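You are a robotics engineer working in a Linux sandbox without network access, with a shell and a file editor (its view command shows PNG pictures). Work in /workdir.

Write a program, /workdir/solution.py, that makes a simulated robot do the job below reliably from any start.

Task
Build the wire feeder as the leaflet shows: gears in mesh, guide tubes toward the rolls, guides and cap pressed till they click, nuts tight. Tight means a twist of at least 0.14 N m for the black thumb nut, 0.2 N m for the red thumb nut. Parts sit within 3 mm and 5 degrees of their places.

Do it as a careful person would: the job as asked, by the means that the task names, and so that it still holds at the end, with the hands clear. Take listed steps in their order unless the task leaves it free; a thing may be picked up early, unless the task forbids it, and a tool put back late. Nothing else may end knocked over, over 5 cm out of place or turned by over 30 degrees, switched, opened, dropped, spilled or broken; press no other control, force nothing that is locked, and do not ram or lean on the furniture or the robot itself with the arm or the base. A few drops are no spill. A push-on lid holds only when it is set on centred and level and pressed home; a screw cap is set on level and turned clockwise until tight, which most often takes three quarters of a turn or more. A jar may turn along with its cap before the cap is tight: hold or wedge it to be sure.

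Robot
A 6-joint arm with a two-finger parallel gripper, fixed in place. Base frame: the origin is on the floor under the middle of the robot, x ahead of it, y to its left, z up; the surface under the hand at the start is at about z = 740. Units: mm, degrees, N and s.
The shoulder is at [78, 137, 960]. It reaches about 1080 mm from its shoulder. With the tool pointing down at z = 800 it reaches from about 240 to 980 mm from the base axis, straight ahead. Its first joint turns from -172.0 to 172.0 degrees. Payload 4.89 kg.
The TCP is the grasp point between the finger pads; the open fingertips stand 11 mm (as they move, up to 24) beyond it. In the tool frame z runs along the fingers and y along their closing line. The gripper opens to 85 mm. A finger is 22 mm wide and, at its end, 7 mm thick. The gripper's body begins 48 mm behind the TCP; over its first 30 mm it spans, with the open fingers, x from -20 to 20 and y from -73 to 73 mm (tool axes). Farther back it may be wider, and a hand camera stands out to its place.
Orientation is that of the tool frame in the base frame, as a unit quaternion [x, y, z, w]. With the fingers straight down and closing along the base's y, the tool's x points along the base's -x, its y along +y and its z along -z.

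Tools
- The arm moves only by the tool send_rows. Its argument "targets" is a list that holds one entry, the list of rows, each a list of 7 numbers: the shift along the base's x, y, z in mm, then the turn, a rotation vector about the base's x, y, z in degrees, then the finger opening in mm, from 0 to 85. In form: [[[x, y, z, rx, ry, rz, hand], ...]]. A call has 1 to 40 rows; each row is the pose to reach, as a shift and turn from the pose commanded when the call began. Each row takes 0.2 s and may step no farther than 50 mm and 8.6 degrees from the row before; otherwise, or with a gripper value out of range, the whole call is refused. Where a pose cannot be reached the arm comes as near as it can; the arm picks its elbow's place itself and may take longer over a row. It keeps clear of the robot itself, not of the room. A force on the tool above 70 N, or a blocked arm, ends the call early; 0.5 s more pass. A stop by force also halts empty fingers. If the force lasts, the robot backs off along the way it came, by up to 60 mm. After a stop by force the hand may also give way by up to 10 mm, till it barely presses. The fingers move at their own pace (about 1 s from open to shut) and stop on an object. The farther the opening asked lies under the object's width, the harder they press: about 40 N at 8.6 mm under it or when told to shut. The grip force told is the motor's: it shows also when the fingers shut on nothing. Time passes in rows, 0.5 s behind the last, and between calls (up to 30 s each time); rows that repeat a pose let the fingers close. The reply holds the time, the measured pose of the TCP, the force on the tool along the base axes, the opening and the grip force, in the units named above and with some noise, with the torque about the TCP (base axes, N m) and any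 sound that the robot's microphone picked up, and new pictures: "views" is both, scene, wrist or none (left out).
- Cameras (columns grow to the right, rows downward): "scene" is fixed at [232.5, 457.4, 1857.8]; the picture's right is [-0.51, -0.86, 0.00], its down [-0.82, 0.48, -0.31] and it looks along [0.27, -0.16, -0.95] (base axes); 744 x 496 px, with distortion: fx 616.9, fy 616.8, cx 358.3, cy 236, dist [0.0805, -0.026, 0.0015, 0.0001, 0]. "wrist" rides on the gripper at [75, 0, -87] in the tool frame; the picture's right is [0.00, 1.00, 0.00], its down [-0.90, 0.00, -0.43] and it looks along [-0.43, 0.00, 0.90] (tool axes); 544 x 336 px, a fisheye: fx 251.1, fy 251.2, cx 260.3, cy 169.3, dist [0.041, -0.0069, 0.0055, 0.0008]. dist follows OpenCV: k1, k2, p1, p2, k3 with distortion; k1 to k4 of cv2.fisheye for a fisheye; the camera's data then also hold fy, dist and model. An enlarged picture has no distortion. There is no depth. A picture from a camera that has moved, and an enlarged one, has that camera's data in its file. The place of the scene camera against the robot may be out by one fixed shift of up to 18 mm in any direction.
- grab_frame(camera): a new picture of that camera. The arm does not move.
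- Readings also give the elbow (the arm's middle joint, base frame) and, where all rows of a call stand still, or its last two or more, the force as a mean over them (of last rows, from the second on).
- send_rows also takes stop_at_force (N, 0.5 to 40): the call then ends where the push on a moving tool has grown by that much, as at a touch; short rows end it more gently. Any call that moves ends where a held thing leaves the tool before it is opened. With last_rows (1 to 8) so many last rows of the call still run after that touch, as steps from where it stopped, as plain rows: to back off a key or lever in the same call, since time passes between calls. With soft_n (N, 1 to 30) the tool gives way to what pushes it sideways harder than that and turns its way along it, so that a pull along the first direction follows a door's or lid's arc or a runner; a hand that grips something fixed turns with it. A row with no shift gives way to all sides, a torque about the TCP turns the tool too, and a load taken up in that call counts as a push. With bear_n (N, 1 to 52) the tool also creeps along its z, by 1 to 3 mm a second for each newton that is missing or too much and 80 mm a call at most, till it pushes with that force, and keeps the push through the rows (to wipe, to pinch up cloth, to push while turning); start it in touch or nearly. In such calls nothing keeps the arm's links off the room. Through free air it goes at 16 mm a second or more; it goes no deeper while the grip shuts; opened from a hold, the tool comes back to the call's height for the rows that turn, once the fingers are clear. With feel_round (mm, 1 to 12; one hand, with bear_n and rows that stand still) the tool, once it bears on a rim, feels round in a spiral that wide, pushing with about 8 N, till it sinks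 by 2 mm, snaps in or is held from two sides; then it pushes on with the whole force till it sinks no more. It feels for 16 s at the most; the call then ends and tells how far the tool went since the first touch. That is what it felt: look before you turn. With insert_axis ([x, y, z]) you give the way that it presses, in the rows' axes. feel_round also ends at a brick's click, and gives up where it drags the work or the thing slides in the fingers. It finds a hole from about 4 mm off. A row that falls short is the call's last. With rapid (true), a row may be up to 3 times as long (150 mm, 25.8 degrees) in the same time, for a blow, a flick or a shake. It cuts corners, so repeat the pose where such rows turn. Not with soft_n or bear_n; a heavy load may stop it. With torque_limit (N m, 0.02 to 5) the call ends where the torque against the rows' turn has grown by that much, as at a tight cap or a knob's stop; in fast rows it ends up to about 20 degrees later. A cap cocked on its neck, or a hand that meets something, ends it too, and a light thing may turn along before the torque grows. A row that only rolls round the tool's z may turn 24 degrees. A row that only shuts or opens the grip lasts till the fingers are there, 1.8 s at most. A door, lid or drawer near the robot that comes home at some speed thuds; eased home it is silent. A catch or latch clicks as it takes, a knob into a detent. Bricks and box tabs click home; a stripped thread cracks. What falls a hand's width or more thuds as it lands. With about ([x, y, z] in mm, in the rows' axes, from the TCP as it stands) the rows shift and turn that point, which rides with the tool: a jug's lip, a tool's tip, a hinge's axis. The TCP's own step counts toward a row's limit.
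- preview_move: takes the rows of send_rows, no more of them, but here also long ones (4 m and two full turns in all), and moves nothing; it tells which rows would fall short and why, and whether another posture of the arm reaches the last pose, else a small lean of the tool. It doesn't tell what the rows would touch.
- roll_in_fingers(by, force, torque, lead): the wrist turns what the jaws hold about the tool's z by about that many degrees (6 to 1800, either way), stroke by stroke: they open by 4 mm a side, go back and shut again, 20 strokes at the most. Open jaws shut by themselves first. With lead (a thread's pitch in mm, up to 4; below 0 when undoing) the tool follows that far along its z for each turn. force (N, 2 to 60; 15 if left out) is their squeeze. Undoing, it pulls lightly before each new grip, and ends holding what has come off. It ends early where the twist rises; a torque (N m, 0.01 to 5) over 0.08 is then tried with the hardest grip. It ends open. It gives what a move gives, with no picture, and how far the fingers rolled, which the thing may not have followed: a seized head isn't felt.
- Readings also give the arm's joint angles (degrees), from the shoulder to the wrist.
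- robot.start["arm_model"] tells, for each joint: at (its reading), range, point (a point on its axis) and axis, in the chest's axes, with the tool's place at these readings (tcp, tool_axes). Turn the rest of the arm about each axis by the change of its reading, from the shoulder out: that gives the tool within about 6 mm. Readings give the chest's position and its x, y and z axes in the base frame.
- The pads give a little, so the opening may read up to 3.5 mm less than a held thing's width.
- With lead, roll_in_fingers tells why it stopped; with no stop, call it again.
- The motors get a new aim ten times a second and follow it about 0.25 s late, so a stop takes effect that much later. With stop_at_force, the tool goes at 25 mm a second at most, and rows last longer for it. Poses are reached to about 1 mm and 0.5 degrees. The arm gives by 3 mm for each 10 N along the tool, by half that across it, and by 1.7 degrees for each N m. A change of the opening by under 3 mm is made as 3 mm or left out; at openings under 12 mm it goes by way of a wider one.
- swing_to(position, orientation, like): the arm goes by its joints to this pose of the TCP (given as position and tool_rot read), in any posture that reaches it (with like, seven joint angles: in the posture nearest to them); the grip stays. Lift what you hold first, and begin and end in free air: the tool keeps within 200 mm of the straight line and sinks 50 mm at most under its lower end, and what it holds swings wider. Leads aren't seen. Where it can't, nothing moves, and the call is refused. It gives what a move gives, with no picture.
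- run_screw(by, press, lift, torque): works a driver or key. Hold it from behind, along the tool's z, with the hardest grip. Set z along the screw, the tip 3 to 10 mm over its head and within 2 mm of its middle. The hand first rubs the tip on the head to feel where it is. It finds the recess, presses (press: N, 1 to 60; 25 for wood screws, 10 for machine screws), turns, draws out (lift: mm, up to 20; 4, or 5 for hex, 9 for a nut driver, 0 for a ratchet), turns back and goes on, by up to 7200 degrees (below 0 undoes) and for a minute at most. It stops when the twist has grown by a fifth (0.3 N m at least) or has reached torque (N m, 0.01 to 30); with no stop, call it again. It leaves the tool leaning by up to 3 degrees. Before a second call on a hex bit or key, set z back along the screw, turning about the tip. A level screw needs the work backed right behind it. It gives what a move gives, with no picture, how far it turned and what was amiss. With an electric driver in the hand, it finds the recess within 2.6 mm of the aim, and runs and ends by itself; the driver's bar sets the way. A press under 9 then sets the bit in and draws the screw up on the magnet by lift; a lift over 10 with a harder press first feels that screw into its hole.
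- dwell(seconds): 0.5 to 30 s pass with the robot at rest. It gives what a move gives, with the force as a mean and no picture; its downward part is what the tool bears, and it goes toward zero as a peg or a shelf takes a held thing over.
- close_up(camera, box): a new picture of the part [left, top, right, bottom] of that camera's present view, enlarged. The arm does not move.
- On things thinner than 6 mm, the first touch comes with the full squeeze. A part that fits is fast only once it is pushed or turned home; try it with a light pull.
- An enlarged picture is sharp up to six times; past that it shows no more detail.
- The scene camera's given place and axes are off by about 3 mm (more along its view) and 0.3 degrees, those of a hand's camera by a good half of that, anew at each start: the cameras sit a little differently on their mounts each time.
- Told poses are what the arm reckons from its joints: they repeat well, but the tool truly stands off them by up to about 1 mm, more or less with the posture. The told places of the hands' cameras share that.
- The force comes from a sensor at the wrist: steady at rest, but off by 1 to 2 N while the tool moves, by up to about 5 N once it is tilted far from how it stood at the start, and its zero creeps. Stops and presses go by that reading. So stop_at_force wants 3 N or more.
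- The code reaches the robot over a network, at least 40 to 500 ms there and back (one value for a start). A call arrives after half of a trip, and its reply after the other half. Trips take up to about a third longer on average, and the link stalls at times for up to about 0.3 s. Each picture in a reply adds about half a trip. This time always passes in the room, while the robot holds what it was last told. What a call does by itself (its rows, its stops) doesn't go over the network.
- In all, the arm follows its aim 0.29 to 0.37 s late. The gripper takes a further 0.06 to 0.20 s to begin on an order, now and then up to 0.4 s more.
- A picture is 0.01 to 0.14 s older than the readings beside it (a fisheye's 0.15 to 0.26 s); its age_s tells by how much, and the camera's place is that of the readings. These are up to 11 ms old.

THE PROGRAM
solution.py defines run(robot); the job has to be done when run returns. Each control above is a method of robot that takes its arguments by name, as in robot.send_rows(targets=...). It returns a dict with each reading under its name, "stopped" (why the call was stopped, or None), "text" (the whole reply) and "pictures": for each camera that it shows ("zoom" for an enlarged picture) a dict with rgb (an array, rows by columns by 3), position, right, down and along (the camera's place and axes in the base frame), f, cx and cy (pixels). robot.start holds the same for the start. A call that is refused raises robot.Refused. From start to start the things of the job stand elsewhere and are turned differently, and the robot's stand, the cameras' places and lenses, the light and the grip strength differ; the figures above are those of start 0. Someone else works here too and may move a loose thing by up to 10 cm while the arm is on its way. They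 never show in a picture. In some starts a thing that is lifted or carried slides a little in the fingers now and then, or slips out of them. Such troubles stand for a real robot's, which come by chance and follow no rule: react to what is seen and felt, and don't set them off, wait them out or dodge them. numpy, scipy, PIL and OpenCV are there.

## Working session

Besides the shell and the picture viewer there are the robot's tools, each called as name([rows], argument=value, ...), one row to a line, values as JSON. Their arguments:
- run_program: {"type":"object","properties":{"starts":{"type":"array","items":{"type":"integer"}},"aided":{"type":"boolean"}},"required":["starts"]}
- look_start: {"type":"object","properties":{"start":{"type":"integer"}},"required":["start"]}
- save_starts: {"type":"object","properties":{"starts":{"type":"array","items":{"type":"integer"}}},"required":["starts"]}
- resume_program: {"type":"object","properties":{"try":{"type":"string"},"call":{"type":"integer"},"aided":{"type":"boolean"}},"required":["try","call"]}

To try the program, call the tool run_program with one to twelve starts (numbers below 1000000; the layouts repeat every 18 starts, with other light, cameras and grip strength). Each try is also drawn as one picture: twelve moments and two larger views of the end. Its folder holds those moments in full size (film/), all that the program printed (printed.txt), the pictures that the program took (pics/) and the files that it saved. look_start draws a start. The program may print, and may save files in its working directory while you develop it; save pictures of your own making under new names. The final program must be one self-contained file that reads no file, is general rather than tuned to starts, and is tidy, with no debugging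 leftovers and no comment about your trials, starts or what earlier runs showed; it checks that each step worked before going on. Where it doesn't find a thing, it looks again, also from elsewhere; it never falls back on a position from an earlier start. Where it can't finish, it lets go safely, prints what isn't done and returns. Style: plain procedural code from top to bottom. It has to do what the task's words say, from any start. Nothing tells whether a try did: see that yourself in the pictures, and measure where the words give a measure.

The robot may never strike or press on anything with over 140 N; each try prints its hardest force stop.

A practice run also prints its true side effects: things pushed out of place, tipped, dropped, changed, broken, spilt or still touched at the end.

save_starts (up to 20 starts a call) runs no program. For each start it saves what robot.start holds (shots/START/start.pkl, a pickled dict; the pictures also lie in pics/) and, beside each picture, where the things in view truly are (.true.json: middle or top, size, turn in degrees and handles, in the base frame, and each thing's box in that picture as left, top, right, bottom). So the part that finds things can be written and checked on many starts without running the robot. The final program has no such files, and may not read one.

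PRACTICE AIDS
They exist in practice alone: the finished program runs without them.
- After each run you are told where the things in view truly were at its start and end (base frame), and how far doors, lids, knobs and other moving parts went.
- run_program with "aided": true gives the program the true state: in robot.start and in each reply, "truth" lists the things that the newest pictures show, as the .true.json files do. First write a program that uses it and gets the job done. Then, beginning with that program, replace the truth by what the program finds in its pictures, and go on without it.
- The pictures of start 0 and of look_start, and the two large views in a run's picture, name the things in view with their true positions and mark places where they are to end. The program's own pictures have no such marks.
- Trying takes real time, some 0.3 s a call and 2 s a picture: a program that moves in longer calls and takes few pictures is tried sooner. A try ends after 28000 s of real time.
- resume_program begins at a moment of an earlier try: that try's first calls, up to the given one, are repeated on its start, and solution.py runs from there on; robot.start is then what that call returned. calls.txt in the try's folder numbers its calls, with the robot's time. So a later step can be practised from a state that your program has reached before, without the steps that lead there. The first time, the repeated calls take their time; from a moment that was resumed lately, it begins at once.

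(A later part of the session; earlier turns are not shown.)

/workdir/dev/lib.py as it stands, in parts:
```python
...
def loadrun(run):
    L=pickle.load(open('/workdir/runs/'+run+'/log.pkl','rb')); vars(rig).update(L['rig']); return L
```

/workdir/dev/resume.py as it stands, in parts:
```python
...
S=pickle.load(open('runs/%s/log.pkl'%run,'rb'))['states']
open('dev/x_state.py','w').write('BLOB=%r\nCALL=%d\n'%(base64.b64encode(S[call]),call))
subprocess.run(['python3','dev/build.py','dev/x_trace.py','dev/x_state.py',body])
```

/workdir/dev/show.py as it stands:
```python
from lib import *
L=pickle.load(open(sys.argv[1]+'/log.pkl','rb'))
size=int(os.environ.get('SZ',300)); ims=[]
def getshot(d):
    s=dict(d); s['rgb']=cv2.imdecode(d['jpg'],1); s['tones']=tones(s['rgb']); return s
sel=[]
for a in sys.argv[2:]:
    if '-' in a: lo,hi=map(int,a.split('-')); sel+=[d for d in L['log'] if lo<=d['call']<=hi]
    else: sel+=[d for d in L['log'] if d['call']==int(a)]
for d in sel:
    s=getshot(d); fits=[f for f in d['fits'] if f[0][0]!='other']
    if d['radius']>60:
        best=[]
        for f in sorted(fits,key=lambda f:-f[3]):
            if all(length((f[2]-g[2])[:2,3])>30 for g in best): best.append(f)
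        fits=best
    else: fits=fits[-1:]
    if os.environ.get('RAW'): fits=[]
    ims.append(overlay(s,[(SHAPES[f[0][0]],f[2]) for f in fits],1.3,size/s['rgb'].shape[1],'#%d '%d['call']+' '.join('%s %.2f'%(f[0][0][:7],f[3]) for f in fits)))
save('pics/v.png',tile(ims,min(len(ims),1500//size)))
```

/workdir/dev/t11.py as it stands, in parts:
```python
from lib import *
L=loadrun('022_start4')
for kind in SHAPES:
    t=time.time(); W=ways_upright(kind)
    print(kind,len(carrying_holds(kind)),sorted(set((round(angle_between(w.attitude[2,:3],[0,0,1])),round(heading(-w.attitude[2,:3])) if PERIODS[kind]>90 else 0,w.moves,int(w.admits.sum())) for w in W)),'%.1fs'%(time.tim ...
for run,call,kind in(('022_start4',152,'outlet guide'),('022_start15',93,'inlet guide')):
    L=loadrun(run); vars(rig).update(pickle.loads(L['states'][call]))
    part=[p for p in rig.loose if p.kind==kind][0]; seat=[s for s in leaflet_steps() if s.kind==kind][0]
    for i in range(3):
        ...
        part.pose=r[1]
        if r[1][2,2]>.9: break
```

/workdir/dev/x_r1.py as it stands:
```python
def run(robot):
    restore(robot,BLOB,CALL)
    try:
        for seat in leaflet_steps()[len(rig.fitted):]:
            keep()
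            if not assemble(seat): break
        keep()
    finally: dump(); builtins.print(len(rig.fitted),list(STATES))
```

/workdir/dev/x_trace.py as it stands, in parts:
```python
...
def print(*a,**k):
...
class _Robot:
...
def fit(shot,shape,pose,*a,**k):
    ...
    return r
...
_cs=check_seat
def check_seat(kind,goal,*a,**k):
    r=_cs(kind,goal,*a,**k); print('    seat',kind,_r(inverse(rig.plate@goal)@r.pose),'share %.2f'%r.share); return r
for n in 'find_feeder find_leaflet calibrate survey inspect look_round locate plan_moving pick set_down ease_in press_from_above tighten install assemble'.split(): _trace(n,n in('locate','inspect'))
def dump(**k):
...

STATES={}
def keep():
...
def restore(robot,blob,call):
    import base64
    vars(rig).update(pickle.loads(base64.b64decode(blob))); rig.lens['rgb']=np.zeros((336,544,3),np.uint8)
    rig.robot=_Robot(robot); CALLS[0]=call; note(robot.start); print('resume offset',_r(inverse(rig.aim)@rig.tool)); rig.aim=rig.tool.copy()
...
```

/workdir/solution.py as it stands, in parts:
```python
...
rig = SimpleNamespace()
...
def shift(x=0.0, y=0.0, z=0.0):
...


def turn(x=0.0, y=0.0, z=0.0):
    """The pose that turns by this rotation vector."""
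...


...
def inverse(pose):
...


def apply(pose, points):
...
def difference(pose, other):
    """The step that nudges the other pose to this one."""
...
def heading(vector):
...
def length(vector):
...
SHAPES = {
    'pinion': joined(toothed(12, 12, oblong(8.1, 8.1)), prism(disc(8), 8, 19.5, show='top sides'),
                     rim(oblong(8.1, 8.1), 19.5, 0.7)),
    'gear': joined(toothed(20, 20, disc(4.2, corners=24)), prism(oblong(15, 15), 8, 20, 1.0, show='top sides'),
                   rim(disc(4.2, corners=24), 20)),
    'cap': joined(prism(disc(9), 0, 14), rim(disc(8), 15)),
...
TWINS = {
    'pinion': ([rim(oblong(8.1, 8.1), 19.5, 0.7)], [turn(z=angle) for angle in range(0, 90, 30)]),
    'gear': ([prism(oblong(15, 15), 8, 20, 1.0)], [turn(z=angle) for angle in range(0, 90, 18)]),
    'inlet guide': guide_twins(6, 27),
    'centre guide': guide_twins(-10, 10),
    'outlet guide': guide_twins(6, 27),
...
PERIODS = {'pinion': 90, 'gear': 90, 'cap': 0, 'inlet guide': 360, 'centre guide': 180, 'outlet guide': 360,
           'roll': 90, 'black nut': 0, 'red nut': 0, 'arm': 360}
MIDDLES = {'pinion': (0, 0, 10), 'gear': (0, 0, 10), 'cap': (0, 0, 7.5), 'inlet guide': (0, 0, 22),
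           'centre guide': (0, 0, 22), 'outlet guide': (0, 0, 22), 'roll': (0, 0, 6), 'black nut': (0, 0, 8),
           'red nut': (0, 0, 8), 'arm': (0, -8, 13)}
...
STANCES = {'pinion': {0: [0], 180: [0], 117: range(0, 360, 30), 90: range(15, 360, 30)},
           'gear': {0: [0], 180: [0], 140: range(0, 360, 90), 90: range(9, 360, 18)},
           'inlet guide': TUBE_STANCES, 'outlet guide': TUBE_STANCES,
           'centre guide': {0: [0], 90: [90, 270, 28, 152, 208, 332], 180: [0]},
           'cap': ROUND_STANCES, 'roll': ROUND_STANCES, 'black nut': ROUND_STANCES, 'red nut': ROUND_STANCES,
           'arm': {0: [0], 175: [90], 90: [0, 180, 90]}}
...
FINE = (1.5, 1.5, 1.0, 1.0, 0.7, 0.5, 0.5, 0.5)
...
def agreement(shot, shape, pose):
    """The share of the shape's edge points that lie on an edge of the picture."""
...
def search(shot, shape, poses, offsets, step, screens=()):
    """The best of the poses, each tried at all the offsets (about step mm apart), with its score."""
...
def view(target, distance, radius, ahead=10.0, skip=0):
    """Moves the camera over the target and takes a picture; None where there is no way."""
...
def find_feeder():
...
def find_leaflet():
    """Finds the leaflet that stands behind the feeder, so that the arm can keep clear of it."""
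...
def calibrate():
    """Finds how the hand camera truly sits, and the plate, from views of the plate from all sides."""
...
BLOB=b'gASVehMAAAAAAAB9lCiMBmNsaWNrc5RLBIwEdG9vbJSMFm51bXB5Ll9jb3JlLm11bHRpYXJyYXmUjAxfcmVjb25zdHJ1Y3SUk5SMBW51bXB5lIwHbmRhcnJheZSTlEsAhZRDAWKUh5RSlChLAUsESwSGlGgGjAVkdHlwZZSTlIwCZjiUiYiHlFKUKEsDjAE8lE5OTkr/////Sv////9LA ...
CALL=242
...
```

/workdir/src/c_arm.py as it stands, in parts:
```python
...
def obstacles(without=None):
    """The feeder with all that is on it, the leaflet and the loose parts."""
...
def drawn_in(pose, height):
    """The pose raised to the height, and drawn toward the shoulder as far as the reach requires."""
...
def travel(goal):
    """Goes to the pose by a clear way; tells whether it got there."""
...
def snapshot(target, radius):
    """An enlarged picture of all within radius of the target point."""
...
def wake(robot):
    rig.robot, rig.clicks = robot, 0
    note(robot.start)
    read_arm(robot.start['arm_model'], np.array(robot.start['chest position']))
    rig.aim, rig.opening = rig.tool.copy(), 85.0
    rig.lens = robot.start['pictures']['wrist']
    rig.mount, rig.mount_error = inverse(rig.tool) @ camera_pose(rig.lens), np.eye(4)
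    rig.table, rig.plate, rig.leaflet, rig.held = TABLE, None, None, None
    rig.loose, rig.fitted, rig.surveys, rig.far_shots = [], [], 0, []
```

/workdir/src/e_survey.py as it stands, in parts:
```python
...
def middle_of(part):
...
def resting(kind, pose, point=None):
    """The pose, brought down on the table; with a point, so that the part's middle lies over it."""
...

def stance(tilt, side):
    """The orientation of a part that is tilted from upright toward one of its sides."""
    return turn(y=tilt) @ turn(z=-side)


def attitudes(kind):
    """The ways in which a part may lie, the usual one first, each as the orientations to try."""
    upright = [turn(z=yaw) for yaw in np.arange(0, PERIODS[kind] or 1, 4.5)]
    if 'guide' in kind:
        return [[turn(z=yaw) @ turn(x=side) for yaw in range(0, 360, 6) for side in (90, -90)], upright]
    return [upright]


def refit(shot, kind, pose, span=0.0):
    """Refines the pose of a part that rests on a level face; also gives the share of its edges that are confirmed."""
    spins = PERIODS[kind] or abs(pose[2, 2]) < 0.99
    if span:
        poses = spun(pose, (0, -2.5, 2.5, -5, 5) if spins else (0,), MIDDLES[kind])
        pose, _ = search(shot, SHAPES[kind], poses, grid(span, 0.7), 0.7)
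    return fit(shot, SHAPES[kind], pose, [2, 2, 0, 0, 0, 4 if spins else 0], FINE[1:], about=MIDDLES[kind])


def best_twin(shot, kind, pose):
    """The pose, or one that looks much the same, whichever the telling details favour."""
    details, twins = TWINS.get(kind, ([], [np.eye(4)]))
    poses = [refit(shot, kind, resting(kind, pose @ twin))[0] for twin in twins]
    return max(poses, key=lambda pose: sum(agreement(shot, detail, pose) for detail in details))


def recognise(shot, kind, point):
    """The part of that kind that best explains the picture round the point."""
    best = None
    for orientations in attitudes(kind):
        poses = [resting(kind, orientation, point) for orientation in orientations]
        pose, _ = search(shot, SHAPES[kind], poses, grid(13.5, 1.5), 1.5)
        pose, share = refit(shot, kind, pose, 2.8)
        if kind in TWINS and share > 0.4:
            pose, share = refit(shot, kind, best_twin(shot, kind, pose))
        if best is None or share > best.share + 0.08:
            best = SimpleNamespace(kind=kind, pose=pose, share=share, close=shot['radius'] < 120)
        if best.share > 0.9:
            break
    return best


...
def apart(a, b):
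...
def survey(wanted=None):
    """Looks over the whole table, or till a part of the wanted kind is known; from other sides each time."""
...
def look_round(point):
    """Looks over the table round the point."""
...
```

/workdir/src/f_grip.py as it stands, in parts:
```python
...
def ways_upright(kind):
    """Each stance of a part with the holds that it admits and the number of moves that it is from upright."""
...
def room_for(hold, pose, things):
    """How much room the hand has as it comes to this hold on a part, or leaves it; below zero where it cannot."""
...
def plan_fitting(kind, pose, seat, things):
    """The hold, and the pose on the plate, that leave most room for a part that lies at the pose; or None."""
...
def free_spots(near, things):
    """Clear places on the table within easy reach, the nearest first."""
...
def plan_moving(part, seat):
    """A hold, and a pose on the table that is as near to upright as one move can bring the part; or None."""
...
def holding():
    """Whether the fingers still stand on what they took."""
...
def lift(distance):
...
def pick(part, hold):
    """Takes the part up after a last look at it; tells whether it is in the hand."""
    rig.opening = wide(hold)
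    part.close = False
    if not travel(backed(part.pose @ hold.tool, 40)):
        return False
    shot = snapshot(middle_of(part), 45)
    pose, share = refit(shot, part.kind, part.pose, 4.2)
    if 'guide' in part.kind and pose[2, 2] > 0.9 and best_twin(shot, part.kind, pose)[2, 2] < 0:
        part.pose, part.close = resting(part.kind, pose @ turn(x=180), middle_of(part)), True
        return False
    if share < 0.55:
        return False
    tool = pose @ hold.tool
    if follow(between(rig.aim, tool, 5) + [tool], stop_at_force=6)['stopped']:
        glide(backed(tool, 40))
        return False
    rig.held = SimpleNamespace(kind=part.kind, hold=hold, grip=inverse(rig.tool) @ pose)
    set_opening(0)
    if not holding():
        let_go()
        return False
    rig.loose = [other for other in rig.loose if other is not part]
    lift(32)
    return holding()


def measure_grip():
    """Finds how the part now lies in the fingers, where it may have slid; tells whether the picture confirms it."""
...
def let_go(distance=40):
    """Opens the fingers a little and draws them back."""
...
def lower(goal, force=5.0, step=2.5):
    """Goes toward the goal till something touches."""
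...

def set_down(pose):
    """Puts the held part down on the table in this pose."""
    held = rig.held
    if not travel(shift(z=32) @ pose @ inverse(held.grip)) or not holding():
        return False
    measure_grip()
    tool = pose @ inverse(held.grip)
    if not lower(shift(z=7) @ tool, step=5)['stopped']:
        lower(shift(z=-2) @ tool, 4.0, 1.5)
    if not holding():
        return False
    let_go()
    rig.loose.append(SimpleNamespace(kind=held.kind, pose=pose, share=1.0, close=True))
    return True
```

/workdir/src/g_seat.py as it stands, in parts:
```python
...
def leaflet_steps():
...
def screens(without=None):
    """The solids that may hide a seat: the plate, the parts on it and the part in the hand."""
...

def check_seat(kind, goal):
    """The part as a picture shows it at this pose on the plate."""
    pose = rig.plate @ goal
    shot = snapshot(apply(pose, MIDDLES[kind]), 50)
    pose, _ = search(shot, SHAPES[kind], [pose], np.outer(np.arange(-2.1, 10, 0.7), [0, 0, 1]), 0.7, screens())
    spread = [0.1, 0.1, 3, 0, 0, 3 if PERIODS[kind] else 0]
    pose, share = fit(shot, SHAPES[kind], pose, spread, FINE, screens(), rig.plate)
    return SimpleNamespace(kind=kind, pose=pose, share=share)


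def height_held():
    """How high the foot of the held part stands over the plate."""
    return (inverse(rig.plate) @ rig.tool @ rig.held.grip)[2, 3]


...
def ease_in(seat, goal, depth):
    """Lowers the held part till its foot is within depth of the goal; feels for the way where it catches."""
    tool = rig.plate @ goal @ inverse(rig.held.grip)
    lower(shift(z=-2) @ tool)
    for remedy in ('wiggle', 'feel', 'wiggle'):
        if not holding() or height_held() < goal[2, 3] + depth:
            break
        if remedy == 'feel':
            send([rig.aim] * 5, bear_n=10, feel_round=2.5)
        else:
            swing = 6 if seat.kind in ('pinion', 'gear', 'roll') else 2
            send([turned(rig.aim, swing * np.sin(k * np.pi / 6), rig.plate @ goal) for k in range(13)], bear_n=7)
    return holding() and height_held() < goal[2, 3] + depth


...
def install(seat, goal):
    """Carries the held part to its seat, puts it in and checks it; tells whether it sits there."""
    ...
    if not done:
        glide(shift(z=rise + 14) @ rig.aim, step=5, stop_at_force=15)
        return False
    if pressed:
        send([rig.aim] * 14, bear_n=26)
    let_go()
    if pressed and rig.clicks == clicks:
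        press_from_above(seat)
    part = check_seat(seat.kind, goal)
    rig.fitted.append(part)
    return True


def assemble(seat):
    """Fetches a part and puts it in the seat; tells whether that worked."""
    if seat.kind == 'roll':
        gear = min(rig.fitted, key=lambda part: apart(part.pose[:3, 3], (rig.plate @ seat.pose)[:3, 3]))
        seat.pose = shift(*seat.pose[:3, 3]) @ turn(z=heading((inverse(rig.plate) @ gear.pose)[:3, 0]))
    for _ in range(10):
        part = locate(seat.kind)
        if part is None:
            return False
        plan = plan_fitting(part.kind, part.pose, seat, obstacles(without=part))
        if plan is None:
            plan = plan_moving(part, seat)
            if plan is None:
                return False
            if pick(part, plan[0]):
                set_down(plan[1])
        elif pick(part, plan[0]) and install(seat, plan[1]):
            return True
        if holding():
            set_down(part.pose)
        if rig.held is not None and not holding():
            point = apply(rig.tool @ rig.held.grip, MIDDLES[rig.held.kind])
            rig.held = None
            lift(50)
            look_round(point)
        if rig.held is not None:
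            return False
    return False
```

```bash
cd /workdir && python3 - <<'EOF'
p='src/e_survey.py'; s=open(p).read()
a=s.index("def attitudes("); b=s.index("def refit(")
s=s[:a]+'''def attitudes(kind):
    """The ways in which a part may lie, the usual one first, each as the orientations to try."""
    period = PERIODS[kind] or 1
    upright = [turn(z=yaw) for yaw in np.arange(0, period, 4.5)]
    lying = [turn(z=yaw) @ turn(x=side) for yaw in range(0, 360, 6) for side in (90, -90)]
    ways = [lying, upright] if 'guide' in kind else [upright]
    if kind in rig.dropped:
        for tilt, sides in list(STANCES[kind].items())[1:]:
            yaws = np.arange(0, period if tilt == 180 else 360, 6)
            ways += [[turn(z=yaw) @ stance(tilt, side) for yaw in yaws] for side in sides if side < period]
    return ways


'''+s[b:]
a=s.index("def best_twin("); b=s.index("def recognise(")
s=s[:a]+'''def best_twin(shot, kind, pose, benefit=0.0):
    """The pose, which has the benefit of doubt, or one that looks much the same, as the telling details decide."""
    details, twins = TWINS.get(kind, ([], [np.eye(4)]))
    poses = [refit(shot, kind, resting(kind, pose @ twin))[0] for twin in twins]
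    scores = [sum(agreement(shot, detail, pose) for detail in details) for pose in poses]
    return poses[np.argmax(np.add(scores, benefit * np.eye(len(poses))[0]))]


'''+s[b:]
s=s.replace("if kind in TWINS and share > 0.4:","if kind in TWINS and share > 0.4 and not is_tilted(pose):")
s=s.replace("def stance(",'''def is_tilted(pose):
    return np.abs(pose[2, :3]).max() < 0.99


def stance(''')
s=s.replace("""            best = SimpleNamespace(kind=kind, pose=pose, share=share, close=shot['radius'] < 120)""","""            best = SimpleNamespace(kind=kind, pose=pose, share=share, close=shot['radius'] < 120)""")
open(p,'w').write(s)

p='src/c_arm.py'; s=open(p).read()
s=s.replace("rig.loose, rig.fitted, rig.surveys, rig.far_shots = [], [], 0, []","rig.loose, rig.fitted, rig.dropped, rig.surveys, rig.far_shots = [], [], set(), 0, []")
open(p,'w').write(s)

p='src/f_grip.py'; s=open(p).read()
s=s.replace("""    if 'guide' in part.kind and pose[2, 2] > 0.9 and best_twin(shot, part.kind, pose)[2, 2] < 0:
        part.pose, part.close = resting(part.kind, pose @ turn(x=180), middle_of(part)), True
        return False
    if share < 0.55:
        return False
""","""    if share < 0.55:
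        return False
    if on_table(part) and not is_tilted(pose):
        twin = best_twin(shot, part.kind, pose, 0.15)
        if length(difference(twin, pose)[3:]) > 10:
            part.pose, part.close = twin, True
            return False
""")
a=s.index("def set_down(")
s=s[:a]+'''def set_down(pose):
    """Puts the held part down on the table in this pose, and lets go only once it stands there."""
    held = rig.held
    if not travel(shift(z=32) @ pose @ inverse(held.grip)) or not holding():
        return False
    measure_grip()
    tool = pose @ inverse(held.grip)
    if not lower(shift(z=7) @ tool, step=5)['stopped']:
        lower(shift(z=-2) @ tool, 4.0, 1.5)
    if not holding():
        return False
    if rig.tool[2, 3] > tool[2, 3] + 5:
        lift(32)
        return False
    let_go()
    rig.loose.append(SimpleNamespace(kind=held.kind, pose=pose, share=1.0, close=True))
    return True


def put_aside():
    """Puts the held part down at a free place, upright if the hold allows it."""
    held, things = rig.held, obstacles()
    stances = [one.attitude for one in ways_upright(held.kind)]
    for spot in free_spots(rig.tool[:3, 3], things)[:60:15]:
        poses = (resting(held.kind, turn(z=yaw) @ attitude, spot) for attitude in stances for yaw in range(0, 360, 30))
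        pose = next((pose for pose in poses if room_for(held.hold, pose, things) > 1.5), None)
        if not holding() or pose is not None and set_down(pose):
            return
'''
open(p,'w').write(s)

p='src/e_survey.py'; s=open(p).read()
s=s.replace("def is_tilted(",'''def on_table(part):
    return part.pose[2, 3] < resting(part.kind, part.pose)[2, 3] + 5


def is_tilted(''')
open(p,'w').write(s)

p='src/g_seat.py'; s=open(p).read()
a=s.index("def check_seat("); b=s.index("def height_held")
s=s[:a]+'''def check_seat(shot, kind, goal):
    """The part as the picture shows it at or over this pose on the plate, and by how much it stands too high."""
    pose = rig.plate @ goal
    pose, _ = search(shot, SHAPES[kind], [pose], np.outer(np.arange(-2.1, 12, 0.7), [0, 0, 1]), 0.7, screens())
    spread = [0.1, 0.1, 3, 0, 0, 3 if PERIODS[kind] else 0]
    pose, share = fit(shot, SHAPES[kind], pose, spread, FINE, screens(), rig.plate)
    return SimpleNamespace(kind=kind, pose=pose, share=share, close=True, high=(inverse(rig.plate @ goal) @ pose)[2, 3])


def confirm_seat(kind, goal):
    """Looks, if need be from other sides too, whether the part sits in its seat, and lists it as fitted or loose."""
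    middle = apply(rig.plate @ goal, MIDDLES[kind])
    seen = [check_seat(snapshot(middle, 50), kind, goal)]
    for skip in (2, 5):
        shot = None if seen[-1].share > 0.6 and seen[-1].high < 2.6 else view(middle, 150, 50, ahead=25, skip=skip)
        if shot is not None:
            seen.append(check_seat(shot, kind, goal))
    part = max(seen, key=lambda part: part.share + 0.15 * (part.high < 2.6))
    if part.share < 0.45:
        rig.dropped.add(kind)
    else:
        (rig.fitted if part.high < 2.6 else rig.loose).append(part)
    return part.share >= 0.45 and part.high < 2.6


'''+s[b:]
s=s.replace("""    lower(shift(z=-2) @ tool)
    for remedy in ('wiggle', 'feel', 'wiggle'):""","""    lower(shift(z=-2) @ tool)
    for remedy in ('wiggle', 'feel', 'wiggle'):""")
s=s.replace("""    part = check_seat(seat.kind, goal)
    rig.fitted.append(part)
    return True
""","""    return confirm_seat(seat.kind, goal)
""")
a=s.index("def assemble(")
s=s[:a]+'''def look_for_dropped():
    """Looks for the part that has left the fingers."""
    kind, point = rig.held.kind, apply(rig.tool @ rig.held.grip, MIDDLES[rig.held.kind])
    print(f'The {kind} slipped out of the fingers.')
    rig.held = None
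    rig.dropped.add(kind)
    lift(50)
    look_round(point)


def assemble(seat):
    """Fetches a part and puts it in the seat; tells whether that worked."""
    if seat.kind == 'roll':
        gear = min(rig.fitted, key=lambda part: apart(part.pose[:3, 3], (rig.plate @ seat.pose)[:3, 3]))
        seat.pose = shift(*seat.pose[:3, 3]) @ turn(z=heading((inverse(rig.plate) @ gear.pose)[:3, 0]))
    for _ in range(14):
        part = locate(seat.kind)
        if part is None:
            return False
        fitting = plan_fitting(part.kind, part.pose, seat, obstacles(without=part))
        moving = None if fitting else plan_moving(part, seat)
        if fitting and pick(part, fitting[0]):
            for _ in range(2):
                if holding() and install(seat, fitting[1]):
                    return True
        elif moving and pick(part, moving[0]):
            if set_down(moving[1]) and 'guide' not in part.kind and part.pose[2, 2] < 0.99:
                rig.loose[-1].close = False
        elif not (fitting or moving):
            part.close = False
        if holding():
            put_aside()
        if holding():
            return False
        if rig.held is not None:
            look_for_dropped()
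    return False


def retreat():
    """Raises the open hand clear of everything."""
    if rig.held is None:
        rig.opening = 85.0
    travel(drawn_in(rig.aim, rig.table + 300))


def run(robot):
    wake(robot)
    if not (find_feeder() and find_leaflet() and calibrate()):
        print('Nothing is fitted: the feeder and its leaflet could not be made out.')
        return
    survey()
    steps = leaflet_steps()
    while steps and assemble(steps[0]):
        steps.pop(0)
    retreat()
    print('Not fitted: ' + ', '.join(seat.kind for seat in steps) if steps else 'The wire feeder is built.')
'''
open(p,'w').write(s)

p='dev/x_trace.py'; s=open(p).read()
s=s.replace("def check_seat(kind,goal,*a,**k):\n    r=_cs(kind,goal,*a,**k)","def check_seat(shot,kind,goal):\n    r=_cs(shot,kind,goal)")
s=s.replace("set_down ease_in","set_down put_aside look_for_dropped ease_in")
s=s.replace("vars(rig).update(pickle.loads(base64.b64decode(blob)))","rig.dropped=set(); vars(rig).update(pickle.loads(base64.b64decode(blob)))")
s+='''
_lo=locate
def locate(kind):
    keep(); return _lo(kind)
'''
open(p,'w').write(s)
p='dev/lib.py'; s=open(p).read()
s=s.replace("vars(rig).update(L['rig'])","rig.dropped=set(); vars(rig).update(L['rig'])")
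open(p,'w').write(s)
open('dev/x_main.py','w').write('''_run=run
def run(robot):
    try: _run(_Robot(robot))
    finally: dump(); builtins.print('fitted',len(rig.fitted),'dropped',rig.dropped)
''')
open('dev/x_r1.py','w').write('''def run(robot):
    restore(robot,BLOB,CALL)
    try:
        for seat in leaflet_steps()[len(rig.fitted):][:COUNT]:
            if not assemble(seat): break
        keep()
    finally: dump(); builtins.print(len(rig.fitted),list(STATES))
''')
s=open('dev/resume.py').read()
s=s.replace("'BLOB=%r\\nCALL=%d\\n'%(base64.b64encode(S[call]),call)","'BLOB=%r\\nCALL=%d\\nCOUNT=%d\\n'%(base64.b64encode(S[call]),call,int(sys.argv[4]) if len(sys.argv)>4 else 99)")
open('dev/resume.py','w').write(s)
EOF
cat dev/build.py; python3 dev/build.py dev/x_trace.py dev/x_main.py; python3 -m pyflakes solution.py 2>/dev/null | head; python3 -c "import ast;ast.parse(open('solution.py').read())"; python3 dev/t11.py | tail -4
```

```text
import glob,sys
src=''.join(open(f).read() for f in sorted(glob.glob('/workdir/src/[a-y]_*.py')))
for f in sys.argv[1:]: src+='\n\n'+open(f).read()
open('/workdir/solution.py','w').write(src)
compile(src,'solution.py','exec')
outlet guide [717.43 204.46 748.55] [ 1.   -0.03  0.  ] 44 0.0 [726.69 208.86 748.55] [ 0.77 -0.64  0.  ] 0.4s
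outlet guide [726.69 208.86 748.55] [ 0.77 -0.64  0.  ] 12 0.0 [743.55 194.72 739.55] [0. 0. 1.] 0.6s
inlet guide [734.58 349.48 748.19] [ 0.91 -0.41  0.  ] 44 0.0 [706.18 394.93 748.19] [-1.  0.  0.] 0.5s
inlet guide [706.18 394.93 748.19] [-1.  0.  0.] 12 0.0 [684.18 394.93 739.19] [0. 0. 1.] 0.5s
```

run_program(starts=[4,7,9,20,23,28])

```text
start 4: the program ran to its end; ended at 1403 s after 485 calls; force stops 0; side effects: none; picture: runs/025_start4/film.png
truly, at the start (base frame, mm): black pinion middle [857.0, 245.0, 750.0], turned 176.0 degrees; cream gear middle [571.0, -84.0, 750.0], turned -52.0 degrees; steel feed roll middle [672.0, -393.0, 746.0], turned -56.0 degrees; green pressure arm middle [684.0, -496.0, 753.0], turned -140.0 degrees; cream gear middle [613.0, 340.0, 750.0], turned 33.0 degrees; steel feed roll middle [783.0, -302.0, 746.0], turned -149.0 degrees; green pressure arm middle [505.0, -186.0, 753.0], turned 169.0 degrees; black thumb nut middle [697.0, -313.0, 748.0], turned 71.0 degrees; red thumb nut middle [899.0, -288.0, 748.0], turned 143.0 degrees; black thumb nut middle [836.0, -364.0, 748.0], turned -131.0 degrees; red thumb nut middle [768.0, -464.0, 748.0], turned 178.0 degrees; white inlet guide middle [789.0, 130.0, 749.0], turned 165.0 degrees; blue centre guide middle [542.0, 103.0, 749.0], turned 101.0 degrees; brass outlet guide middle [738.0, 194.0, 749.0], turned 87.0 degrees; yellow shaft cap middle [577.0, -10.0, 747.0], turned 6.0 degrees; wire feeder body middle [725.0, -108.0, 783.0], turned -90.0 degrees
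truly, at the end (base frame, mm): black pinion middle [680.0, -85.0, 810.0], turned 93.0 degrees; cream gear middle [693.0, -55.0, 810.0], turned -28.0 degrees; steel feed roll middle [693.0, -116.0, 814.0], turned -63.0 degrees; green pressure arm middle [750.0, -116.0, 811.0], turned -89.0 degrees; cream gear middle [693.0, -115.0, 810.0], turned -63.0 degrees; steel feed roll middle [693.0, -55.0, 814.0], turned -118.0 degrees; green pressure arm middle [749.0, -55.0, 811.0], turned -90.0 degrees; black thumb nut middle [693.0, -55.0, 829.0], turned 136.0 degrees; red thumb nut middle [757.0, -56.0, 828.0], turned 5.0 degrees; black thumb nut middle [693.0, -115.0, 829.0], turned 109.0 degrees; red thumb nut middle [757.0, -116.0, 828.0], turned 51.0 degrees; white inlet guide middle [711.0, -18.0, 812.0], turned -91.0 degrees; blue centre guide middle [711.0, -85.0, 812.0], turned -89.0 degrees; brass outlet guide middle [711.0, -152.0, 812.0], turned -90.0 degrees; yellow shaft cap middle [680.0, -85.0, 827.0], turned -9.0 degrees; wire feeder body middle [724.0, -109.0, 783.0], turned -90.0 degrees
fitted 15 dropped {'centre guide', 'roll'}

start 7: the program ran to its end; ended at 1464 s after 521 calls; force stops 0; side effects: none; picture: runs/025_start7/film.png
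truly, at the start (base frame, mm): black pinion middle [506.0, 486.0, 750.0], turned -139.0 degrees; cream gear middle [702.0, 767.0, 750.0], turned 27.0 degrees; steel feed roll middle [593.0, -35.0, 746.0], turned -29.0 degrees; green pressure arm middle [705.0, -44.0, 753.0], turned 15.0 degrees; cream gear middle [814.0, 533.0, 750.0], turned -115.0 degrees; steel feed roll middle [802.0, -76.0, 746.0], turned -81.0 degrees; green pressure arm middle [734.0, 53.0, 753.0], turned 164.0 degrees; black thumb nut middle [904.0, -16.0, 748.0], turned 111.0 degrees; red thumb nut middle [803.0, 33.0, 748.0], turned -6.0 degrees; black thumb nut middle [534.0, 231.0, 748.0], turned -161.0 degrees; red thumb nut middle [935.0, 50.0, 748.0], turned -15.0 degrees; white inlet guide middle [606.0, 402.0, 749.0], turned -97.0 degrees; blue centre guide middle [559.0, 304.0, 749.0], turned -57.0 degrees; brass outlet guide middle [737.0, 510.0, 749.0], turned -122.0 degrees; yellow shaft cap middle [646.0, 559.0, 747.0], turned 137.0 degrees; wire feeder body middle [725.0, 242.0, 783.0], turned -90.0 degrees
truly, at the end (base frame, mm): black pinion middle [681.0, 265.0, 810.0], turned -178.0 degrees; cream gear middle [694.0, 235.0, 810.0], turned -44.0 degrees; steel feed roll middle [694.0, 295.0, 814.0], turned 61.0 degrees; green pressure arm middle [751.0, 234.0, 811.0], turned -90.0 degrees; cream gear middle [694.0, 295.0, 810.0], turned -119.0 degrees; steel feed roll middle [694.0, 235.0, 814.0], turned -44.0 degrees; green pressure arm middle [751.0, 294.0, 811.0], turned -89.0 degrees; black thumb nut middle [694.0, 235.0, 829.0], turned 87.0 degrees; red thumb nut middle [759.0, 235.0, 828.0], turned -149.0 degrees; black thumb nut middle [694.0, 295.0, 829.0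], turned 98.0 degrees; red thumb nut middle [759.0, 295.0, 828.0], turned -168.0 degrees; white inlet guide middle [713.0, 332.0, 812.0], turned -90.0 degrees; blue centre guide middle [713.0, 265.0, 812.0], turned 90.0 degrees; brass outlet guide middle [713.0, 198.0, 812.0], turned -90.0 degrees; yellow shaft cap middle [681.0, 265.0, 827.0], turned 121.0 degrees; wire feeder body middle [725.0, 242.0, 783.0], turned -90.0 degrees
fitted 15 dropped {'arm', 'red nut', 'roll'}

start 9: the program ran to its end; ended at 829 s after 293 calls; force stops 0; side effects: none; picture: runs/025_start9/film.png
truly, at the start (base frame, mm): black pinion middle [853.0, 343.0, 750.0], turned 143.0 degrees; cream gear middle [643.0, 509.0, 750.0], turned -6.0 degrees; steel feed roll middle [507.0, 152.0, 746.0], turned -118.0 degrees; green pressure arm middle [864.0, -138.0, 753.0], turned -85.0 degrees; cream gear middle [577.0, 416.0, 750.0], turned 168.0 degrees; steel feed roll middle [853.0, 199.0, 746.0], turned -110.0 degrees; green pressure arm middle [913.0, 73.0, 753.0], turned -11.0 degrees; black thumb nut middle [639.0, -6.0, 748.0], turned 149.0 degrees; red thumb nut middle [636.0, 127.0, 748.0], turned -57.0 degrees; black thumb nut middle [689.0, -67.0, 748.0], turned 81.0 degrees; red thumb nut middle [733.0, -150.0, 748.0], turned 151.0 degrees; white inlet guide middle [675.0, 579.0, 749.0], turned -133.0 degrees; blue centre guide middle [771.0, 746.0, 749.0], turned -78.0 degrees; brass outlet guide middle [754.0, 638.0, 749.0], turned -138.0 degrees; yellow shaft cap middle [861.0, 575.0, 747.0], turned -137.0 degrees; wire feeder body middle [725.0, 292.0, 783.0], turned -90.0 degrees
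truly, at the end (base frame, mm): black pinion middle [680.0, 315.0, 810.0], turned -177.0 degrees; cream gear middle [693.0, 285.0, 810.0], turned -48.0 degrees; steel feed roll middle [507.0, 152.0, 746.0], turned -118.0 degrees; green pressure arm middle [864.0, -138.0, 753.0], turned -85.0 degrees; cream gear middle [693.0, 345.0, 810.0], turned 152.0 degrees; steel feed roll middle [853.0, 199.0, 746.0], turned -110.0 degrees; green pressure arm middle [913.0, 73.0, 753.0], turned -11.0 degrees; black thumb nut middle [639.0, -6.0, 748.0], turned 149.0 degrees; red thumb nut middle [636.0, 127.0, 748.0], turned -57.0 degrees; black thumb nut middle [689.0, -67.0, 748.0], turned 81.0 degrees; red thumb nut middle [733.0, -150.0, 748.0], turned 151.0 degrees; white inlet guide middle [712.0, 382.0, 812.0], turned -91.0 degrees; blue centre guide middle [711.0, 308.0, 816.0], turned 91.0 degrees; brass outlet guide middle [754.0, 638.0, 749.0], turned -138.0 degrees; yellow shaft cap middle [680.0, 315.0, 827.0], turned -151.0 degrees
fitted 5 dropped {'centre guide'}

start 20: the program ran to its end; ended at 1250 s after 476 calls; force stops 0; side effects: none; picture: runs/025_start20/film.png
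truly, at the start (base frame, mm): black pinion middle [515.0, 766.0, 750.0], turned 141.0 degrees; cream gear middle [565.0, 566.0, 750.0], turned -160.0 degrees; steel feed roll middle [871.0, -58.0, 746.0], turned 40.0 degrees; green pressure arm middle [663.0, -242.0, 753.0], turned 19.0 degrees; cream gear middle [652.0, 521.0, 750.0], turned 178.0 degrees; steel feed roll middle [695.0, 57.0, 746.0], turned -147.0 degrees; green pressure arm middle [469.0, -160.0, 753.0], turned 146.0 degrees; black thumb nut middle [653.0, -98.0, 748.0], turned -133.0 degrees; red thumb nut middle [712.0, -81.0, 748.0], turned 63.0 degrees; black thumb nut middle [736.0, -15.0, 748.0], turned 13.0 degrees; red thumb nut middle [603.0, 13.0, 748.0], turned 169.0 degrees; white inlet guide middle [534.0, 147.0, 749.0], turned 173.0 degrees; blue centre guide middle [796.0, 415.0, 749.0], turned 91.0 degrees; brass outlet guide middle [802.0, 602.0, 749.0], turned 48.0 degrees; yellow shaft cap middle [632.0, 456.0, 747.0], turned 3.0 degrees; wire feeder body middle [675.0, 242.0, 783.0], turned -90.0 degrees
truly, at the end (base frame, mm): black pinion middle [630.0, 265.0, 810.0], turned 92.0 degrees; cream gear middle [643.0, 235.0, 810.0], turned 136.0 degrees; steel feed roll middle [642.0, 235.0, 814.0], turned 46.0 degrees; green pressure arm middle [699.0, 235.0, 811.0], turned -90.0 degrees; cream gear middle [643.0, 295.0, 810.0], turned 153.0 degrees; steel feed roll middle [642.0, 295.0, 814.0], turned -117.0 degrees; green pressure arm middle [699.0, 295.0, 811.0], turned -90.0 degrees; black thumb nut middle [643.0, 235.0, 829.0], turned -156.0 degrees; red thumb nut middle [707.0, 235.0, 828.0], turned -68.0 degrees; black thumb nut middle [643.0, 295.0, 829.0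], turned -57.0 degrees; red thumb nut middle [707.0, 295.0, 828.0], turned 42.0 degrees; white inlet guide middle [661.0, 332.0, 812.0], turned -90.0 degrees; blue centre guide middle [661.0, 265.0, 812.0], turned 90.0 degrees; brass outlet guide middle [662.0, 198.0, 812.0], turned -90.0 degrees; yellow shaft cap middle [630.0, 265.0, 827.0], turned -9.0 degrees; wire feeder body middle [674.0, 242.0, 783.0], turned -90.0 degrees
fitted 15 dropped set()

start 23: the program ran to its end; ended at 1479 s after 512 calls; force stops 0; side effects: none; picture: runs/025_start23/film.png
truly, at the start (base frame, mm): black pinion middle [827.0, 533.0, 750.0], turned -84.0 degrees; cream gear middle [582.0, 492.0, 750.0], turned 156.0 degrees; steel feed roll middle [635.0, -101.0, 746.0], turned -110.0 degrees; green pressure arm middle [600.0, -277.0, 753.0], turned -97.0 degrees; cream gear middle [745.0, 385.0, 750.0], turned 19.0 degrees; steel feed roll middle [408.0, -149.0, 746.0], turned 180.0 degrees; green pressure arm middle [543.0, -166.0, 753.0], turned 90.0 degrees; black thumb nut middle [794.0, -104.0, 748.0], turned 141.0 degrees; red thumb nut middle [464.0, 214.0, 748.0], turned -180.0 degrees; black thumb nut middle [419.0, 0.0, 748.0], turned 3.0 degrees; red thumb nut middle [369.0, -36.0, 748.0], turned 87.0 degrees; white inlet guide middle [532.0, 652.0, 749.0], turned -116.0 degrees; blue centre guide middle [657.0, 540.0, 749.0], turned 116.0 degrees; brass outlet guide middle [710.0, 618.0, 749.0], turned 10.0 degrees; yellow shaft cap middle [686.0, 384.0, 747.0], turned -32.0 degrees
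truly, at the end (base frame, mm): black pinion middle [581.0, 214.0, 810.0], turned -87.0 degrees; cream gear middle [594.0, 184.0, 810.0], turned 117.0 degrees; steel feed roll middle [594.0, 245.0, 814.0], turned -47.0 degrees; green pressure arm middle [651.0, 185.0, 811.0], turned -90.0 degrees; cream gear middle [594.0, 245.0, 810.0], turned 43.0 degrees; steel feed roll middle [594.0, 184.0, 814.0], turned -153.0 degrees; green pressure arm middle [651.0, 244.0, 811.0], turned -90.0 degrees; black thumb nut middle [594.0, 184.0, 829.0], turned -102.0 degrees; red thumb nut middle [659.0, 184.0, 828.0], turned -58.0 degrees; black thumb nut middle [594.0, 244.0, 829.0], turned -154.0 degrees; red thumb nut middle [659.0, 244.0, 828.0], turned -95.0 degrees; white inlet guide middle [613.0, 281.0, 812.0], turned -90.0 degrees; blue centre guide middle [613.0, 214.0, 812.0], turned 91.0 degrees; brass outlet guide middle [612.0, 147.0, 812.0], turned -90.0 degrees; yellow shaft cap middle [581.0, 214.0, 827.0], turned -47.0 degrees; wire feeder body middle [625.0, 191.0, 783.0], turned -90.0 degrees
fitted 15 dropped {'roll'}

start 28: the program ran to its end; ended at 434 s after 112 calls; force stops 0; side effects: none; picture: runs/025_start28/film.png
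truly, at the start (base frame, mm): black pinion middle [835.0, 133.0, 750.0], turned -65.0 degrees; cream gear middle [722.0, 496.0, 750.0], turned 139.0 degrees; steel feed roll middle [544.0, -165.0, 746.0], turned -167.0 degrees; green pressure arm middle [723.0, -105.0, 753.0], turned -76.0 degrees; cream gear middle [608.0, 569.0, 750.0], turned 144.0 degrees; steel feed roll middle [617.0, -83.0, 746.0], turned 116.0 degrees; green pressure arm middle [630.0, -260.0, 753.0], turned -66.0 degrees; black thumb nut middle [666.0, -18.0, 748.0], turned -74.0 degrees; red thumb nut middle [809.0, -313.0, 748.0], turned 99.0 degrees; black thumb nut middle [560.0, -2.0, 748.0], turned -120.0 degrees; red thumb nut middle [917.0, -54.0, 748.0], turned -102.0 degrees; white inlet guide middle [853.0, 603.0, 749.0], turned -29.0 degrees; blue centre guide middle [584.0, 415.0, 749.0], turned 158.0 degrees; brass outlet guide middle [685.0, 348.0, 749.0], turned -48.0 degrees; yellow shaft cap middle [756.0, 372.0, 747.0], turned 39.0 degrees
truly, at the end (base frame, mm): black pinion middle [835.0, 133.0, 750.0], turned -65.0 degrees; cream gear middle [722.0, 496.0, 750.0], turned 139.0 degrees; steel feed roll middle [544.0, -165.0, 746.0], turned -167.0 degrees; green pressure arm middle [723.0, -105.0, 753.0], turned -76.0 degrees; cream gear middle [608.0, 569.0, 750.0], turned 144.0 degrees; steel feed roll middle [617.0, -83.0, 746.0], turned 116.0 degrees; green pressure arm middle [630.0, -260.0, 753.0], turned -66.0 degrees; black thumb nut middle [666.0, -18.0, 748.0], turned -74.0 degrees; red thumb nut middle [809.0, -313.0, 748.0], turned 99.0 degrees; black thumb nut middle [560.0, -2.0, 748.0], turned -120.0 degrees; red thumb nut middle [917.0, -54.0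, 748.0], turned -102.0 degrees; white inlet guide middle [853.0, 603.0, 749.0], turned -29.0 degrees; blue centre guide middle [584.0, 415.0, 749.0], turned 158.0 degrees; brass outlet guide middle [685.0, 348.0, 749.0], turned -48.0 degrees; yellow shaft cap middle [756.0, 372.0, 747.0], turned 39.0 degrees
fitted 0 dropped set()
```

```bash
cd /workdir; for s in 4 7 9 20 23 28; do echo "== $s"; ls -l --time-style=full-iso runs/025_start$s/solution.py runs/025_start$s/trace.txt | awk '{printf "%s ",$7}'; echo; grep -n -B2 -A5 "left the tool" runs/025_start$s/trace.txt | cut -c1-200 | grep -v "plate P\|assemble\|install"; done; cut -c1-200 runs/025_start28/trace.txt | head -30
```

```text
== 4
04:25:40.915162778 04:59:50.375262421 
69-#136 t300  locate (centre guide) -> <kind=centre guide pose=P(543.9 94.4 739.7|0.0 0.0 -20.0) share=1.00 close=True> 
70-#142 t313  pick  -> True 
71:   #143 send_rows {} [-97.5 -101.1 111.7] F [-1.3, 0.0, -0.7] M [-0.04, -0.18, -0.02] gap 0.0 | heard: thud / stopped in row 8: the held thing left the tool
72:    TRAVEL FAILED 1 calls; from P(544.9 95.0 826.1|-103.9 147.0 0.0) to P(711.8 -85.3 867.3|-0.1 179.8 0.0) at P(622.4 11.8 910.4|-58.4 170.1 0.7) reach 254 roll -19 stopped in row 8: the held thin
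74-The centre guide slipped out of the fingers.
75-#148 t327   look_round  -> None cpu9
76-#148 t327  look_for_dropped  -> None cpu9
77-#150 t332   inspect (<kind=centre guide pose=P(580.0 56.0 783.7|53.9 171.7 0.0) share=0.95 close=False>) -> None 
--
112-#207 t445  locate (roll) -> <kind=roll pose=P(783.1 -302.4 739.7|0.0 0.0 32.0) share=0.62 close=True> 
113-#212 t458  pick  -> True 
114:   #213 send_rows {} [168.7 41.0 111.0] F [-1.1, 0.3, -0.5] M [-0.06, -0.14, 0.0] gap 0.0 | stopped in row 5: the held thing left the tool
115:    TRAVEL FAILED 1 calls; from P(782.4 -303.1 796.7|154.8 91.9 -0.0) to P(692.9 -55.4 865.7|-124.6 -129.8 0.0) at P(764.9 -254.3 909.5|-149.5 -100.0 -0.0) reach 275 roll 70 stopped in row 5: the 
117-The roll slipped out of the fingers.
118-#218 t496   look_round  -> None cpu94
119-#218 t496  look_for_dropped  -> None cpu94
120-#220 t529   inspect (<kind=roll pose=P(793.4 -307.9 739.7|0.0 0.0 34.4) share=0.68 close=False>) -> None cpu6
== 7
04:25:42.799743186 04:58:39.808395877 
133-#239 t487  locate (roll) -> <kind=roll pose=P(803.1 -74.8 739.0|0.0 0.0 9.0) share=0.85 close=True> 
134-#244 t498  pick  -> True 
135:   #245 send_rows {} [266.9 52.0 111.3] F [0.0, 0.5, -0.8] M [-0.06, -0.03, -0.02] gap 0.0 | heard: thud / stopped in row 6: the held thing left the tool
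136:    TRAVEL FAILED 1 calls; from P(803.8 -75.1 795.9|-59.8 169.8 0.0) to P(694.5 235.5 864.8|-110.8 141.5 0.3) at P(777.5 -1.6 909.2|-72.6 164.3 0.2) reach 236 roll -67 stopped in row 6: the held t
138-The roll slipped out of the fingers.
139-#250 t536   look_round  -> None cpu65
140-#250 t536  look_for_dropped  -> None cpu65
141-#252 t568   inspect (<kind=roll pose=P(745.6 35.7 757.5|-10.9 91.4 -36.2) share=0.56 close=False>) -> None cpu11
--
193-#403 t1088  locate (arm) -> <kind=arm pose=P(704.1 -35.5 739.0|0.0 0.0 15.1) share=0.69 close=True> 
194-#409 t1100  pick  -> True 
195:   #410 send_rows {} [224.1 -6.5 110.8] F [-0.2, 0.1, 0.2] M [-0.04, -0.04, -0.01] gap 0.0 | heard: thud / stopped in row 7: the held thing left the tool
196:    TRAVEL FAILED 1 calls; from P(703.2 -33.0 800.4|-142.9 109.4 0.0) to P(760.5 235.1 869.1|1.2 -180.0 -0.2) at P(718.8 41.2 908.7|112.0 -140.9 -0.0) reach 172 roll 7 stopped in row 7: the held t
198-The arm slipped out of the fingers.
199-#415 t1129   look_round  -> None cpu45
200-#415 t1129  look_for_dropped  -> None cpu45
201-#417 t1155   inspect (<kind=arm pose=P(711.2 -6.3 739.0|0.0 0.0 4.0) share=0.81 close=False>) -> None cpu8
--
218-#442 t1208  locate (red nut) -> <kind=red nut pose=P(845.5 -54.5 739.0|0.0 0.0 -20.0) share=1.00 close=True> 
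219-#447 t1217  pick  -> True 
220:   #448 send_rows {} [292.6 114.2 111.0] F [-0.6, 0.1, -0.4] M [-0.05, -0.1, -0.01] gap 0.0 | heard: thud / stopped in row 5: the held thing left the tool
221:    TRAVEL FAILED 1 calls; from P(846.2 -55.0 802.8|7.9 179.8 -0.0) to P(758.9 294.5 871.6|-179.6 10.6 -0.1) at P(839.5 -27.8 909.0|-14.9 179.2 0.0) reach 153 roll -161 stopped in row 5: the held 
223-The red nut slipped out of the fingers.
224-#453 t1229   look_round  -> None cpu5
225-#453 t1229  look_for_dropped  -> None cpu5
226-#455 t1232   inspect (<kind=red nut pose=P(845.6 -54.8 739.0|0.0 0.0 0.0) share=0.88 close=False>) -> None 
== 9
04:25:39.720081790 04:43:44.751729367 
== 20
04:26:24.029992479 04:52:04.348669508 
== 23
04:26:27.980024303 04:59:36.722744335 
115-#209 t444   inspect (<kind=roll pose=P(635.1 -99.9 738.8|0.0 0.0 68.7) share=0.94 close=False>) -> None 
116-#209 t444  locate (roll) -> <kind=roll pose=P(636.3 -100.6 738.8|0.0 0.0 70.8) share=0.87 close=True> 
117:   #214 send_rows {} [315.2 9.5 -1.8] F [-0.1, -0.3, -0.2] M [0.03, -0.03, 0.0] gap 26.0 | stopped in row 4: the held thing left the tool
118-#214 t454  pick  -> False 
119-The roll slipped out of the fingers.
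120-#219 t490   look_round  -> None cpu60
121-#219 t490  look_for_dropped  -> None cpu60
122-#221 t520   inspect (<kind=roll pose=P(636.6 -102.6 738.8|0.0 0.0 72.3) share=0.75 close=False>) -> None cpu5
== 28
04:25:42.438449618 04:36:22.372601207 
#2 t4 find_feeder  -> True 
#4 t6 find_leaflet  -> True 
#19 t29 calibrate  -> True 
#31 t82 survey  -> None cpu45
#33 t96   inspect (<kind=black nut pose=P(560.4 -1.7 738.9|0.0 0.0 0.0) share=0.90 close=False>) -> None 
#35 t98   inspect (<kind=black nut pose=P(665.7 -17.8 738.9|0.0 0.0 0.0) share=0.95 close=False>) -> None 
#37 t104   inspect (<kind=outlet guide pose=P(707.2 355.0 747.9|-42.8 -99.9 99.9) share=0.69 close=False>) -> None 
#49 t145   survey  -> None cpu28
#61 t207   survey  -> None cpu40
#73 t258   survey  -> None cpu36
#75 t270   inspect (<kind=arm pose=P(637.1 -256.4 738.9|0.0 0.0 -66.7) share=0.64 close=False>) -> None 
#87 t317   survey  -> None cpu29
#99 t373   survey  -> None cpu40
#111 t426   survey  -> None cpu33
#111 t426  locate (pinion) -> None cpu214
#111 t426 assemble  -> False cpu214
Not fitted: pinion, gear, gear, cap, inlet guide, centre guide, outlet guide, roll, roll, black nut, black nut, arm, arm, red nut, red nut
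```

```bash
cd /workdir && cut -c1-250 runs/025_start9/trace.txt | sed -n '/^#1[4-9][0-9] /,$p' | head -60; SZ=500 python3 dev/show.py runs/025_start28 25-31
```

```text
#143 t307  pick  -> True 
    grip change [0.0 -1.3 1.1] [0.0 0.0 -0.1] shares 0.80 gap 12.0 N 38.8 
   #147 send_rows {'stop_at_force': 4.0} [-241.4 -120.4 -9.1] F [1.3, -0.7, -0.7] M [0.15, 0.09, 0.11] gap 12.0 | stopped in row 6: force
#149 t318  set_down  -> True 
#149 t318  locate (centre guide) -> <kind=centre guide pose=P(603.7 573.9 739.1|0.0 0.0 0.0) share=1.00 close=True> 
#154 t327  pick  -> True 
    plate P(-0.4 0.2 -0.0|0.0 0.0 0.0) share 0.95
    grip change [-0.0 0.0 8.7] [0.0 0.0 1.7] shares 0.63 0.69 gap 12.0 N 38.9 
#159 t336   ease_in  -> True 
   #160 send_rows {'bear_n': 26} [-1.1 -12.8 52.7] F [-5.8, -2.4, 25.5] M [0.1, 0.31, 0.02] gap 12.0 | mean force: [-5.46, -2.28, 23.13]
   #166 send_rows {'bear_n': 38} [2.4 -10.6 56.4] F [-6.2, -7.4, 37.1] M [-0.36, 0.11, -0.02] gap 0.0 | mean force: [-5.28, -5.35, 32.8]
#167 t354   press_from_above  -> None 
    seat centre guide P(0.0 0.0 10.0|-0.0 0.0 2.1) share 0.16
    seat centre guide P(0.0 0.0 3.5|-0.0 0.0 -0.1) share 0.23
    seat centre guide P(-0.0 0.0 4.8|-0.0 0.0 -4.1) share 0.16
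#172 t359  install  -> False 
#184 t398   survey  -> None cpu24
#196 t449   survey  -> None cpu29
#208 t493   survey  -> None cpu26
#220 t540   survey  -> None cpu29
#232 t590   survey  -> None cpu26
#244 t634   survey  -> None cpu26
#256 t679   survey  -> None cpu28
#268 t734   survey  -> None cpu31
#280 t777   survey  -> None cpu26
#292 t821   survey  -> None cpu26
#292 t821  locate (centre guide) -> None cpu272
#292 t821 assemble  -> False cpu274
Not fitted: centre guide, outlet guide, roll, roll, black nut, black nut, arm, arm, red nut, red nut
```

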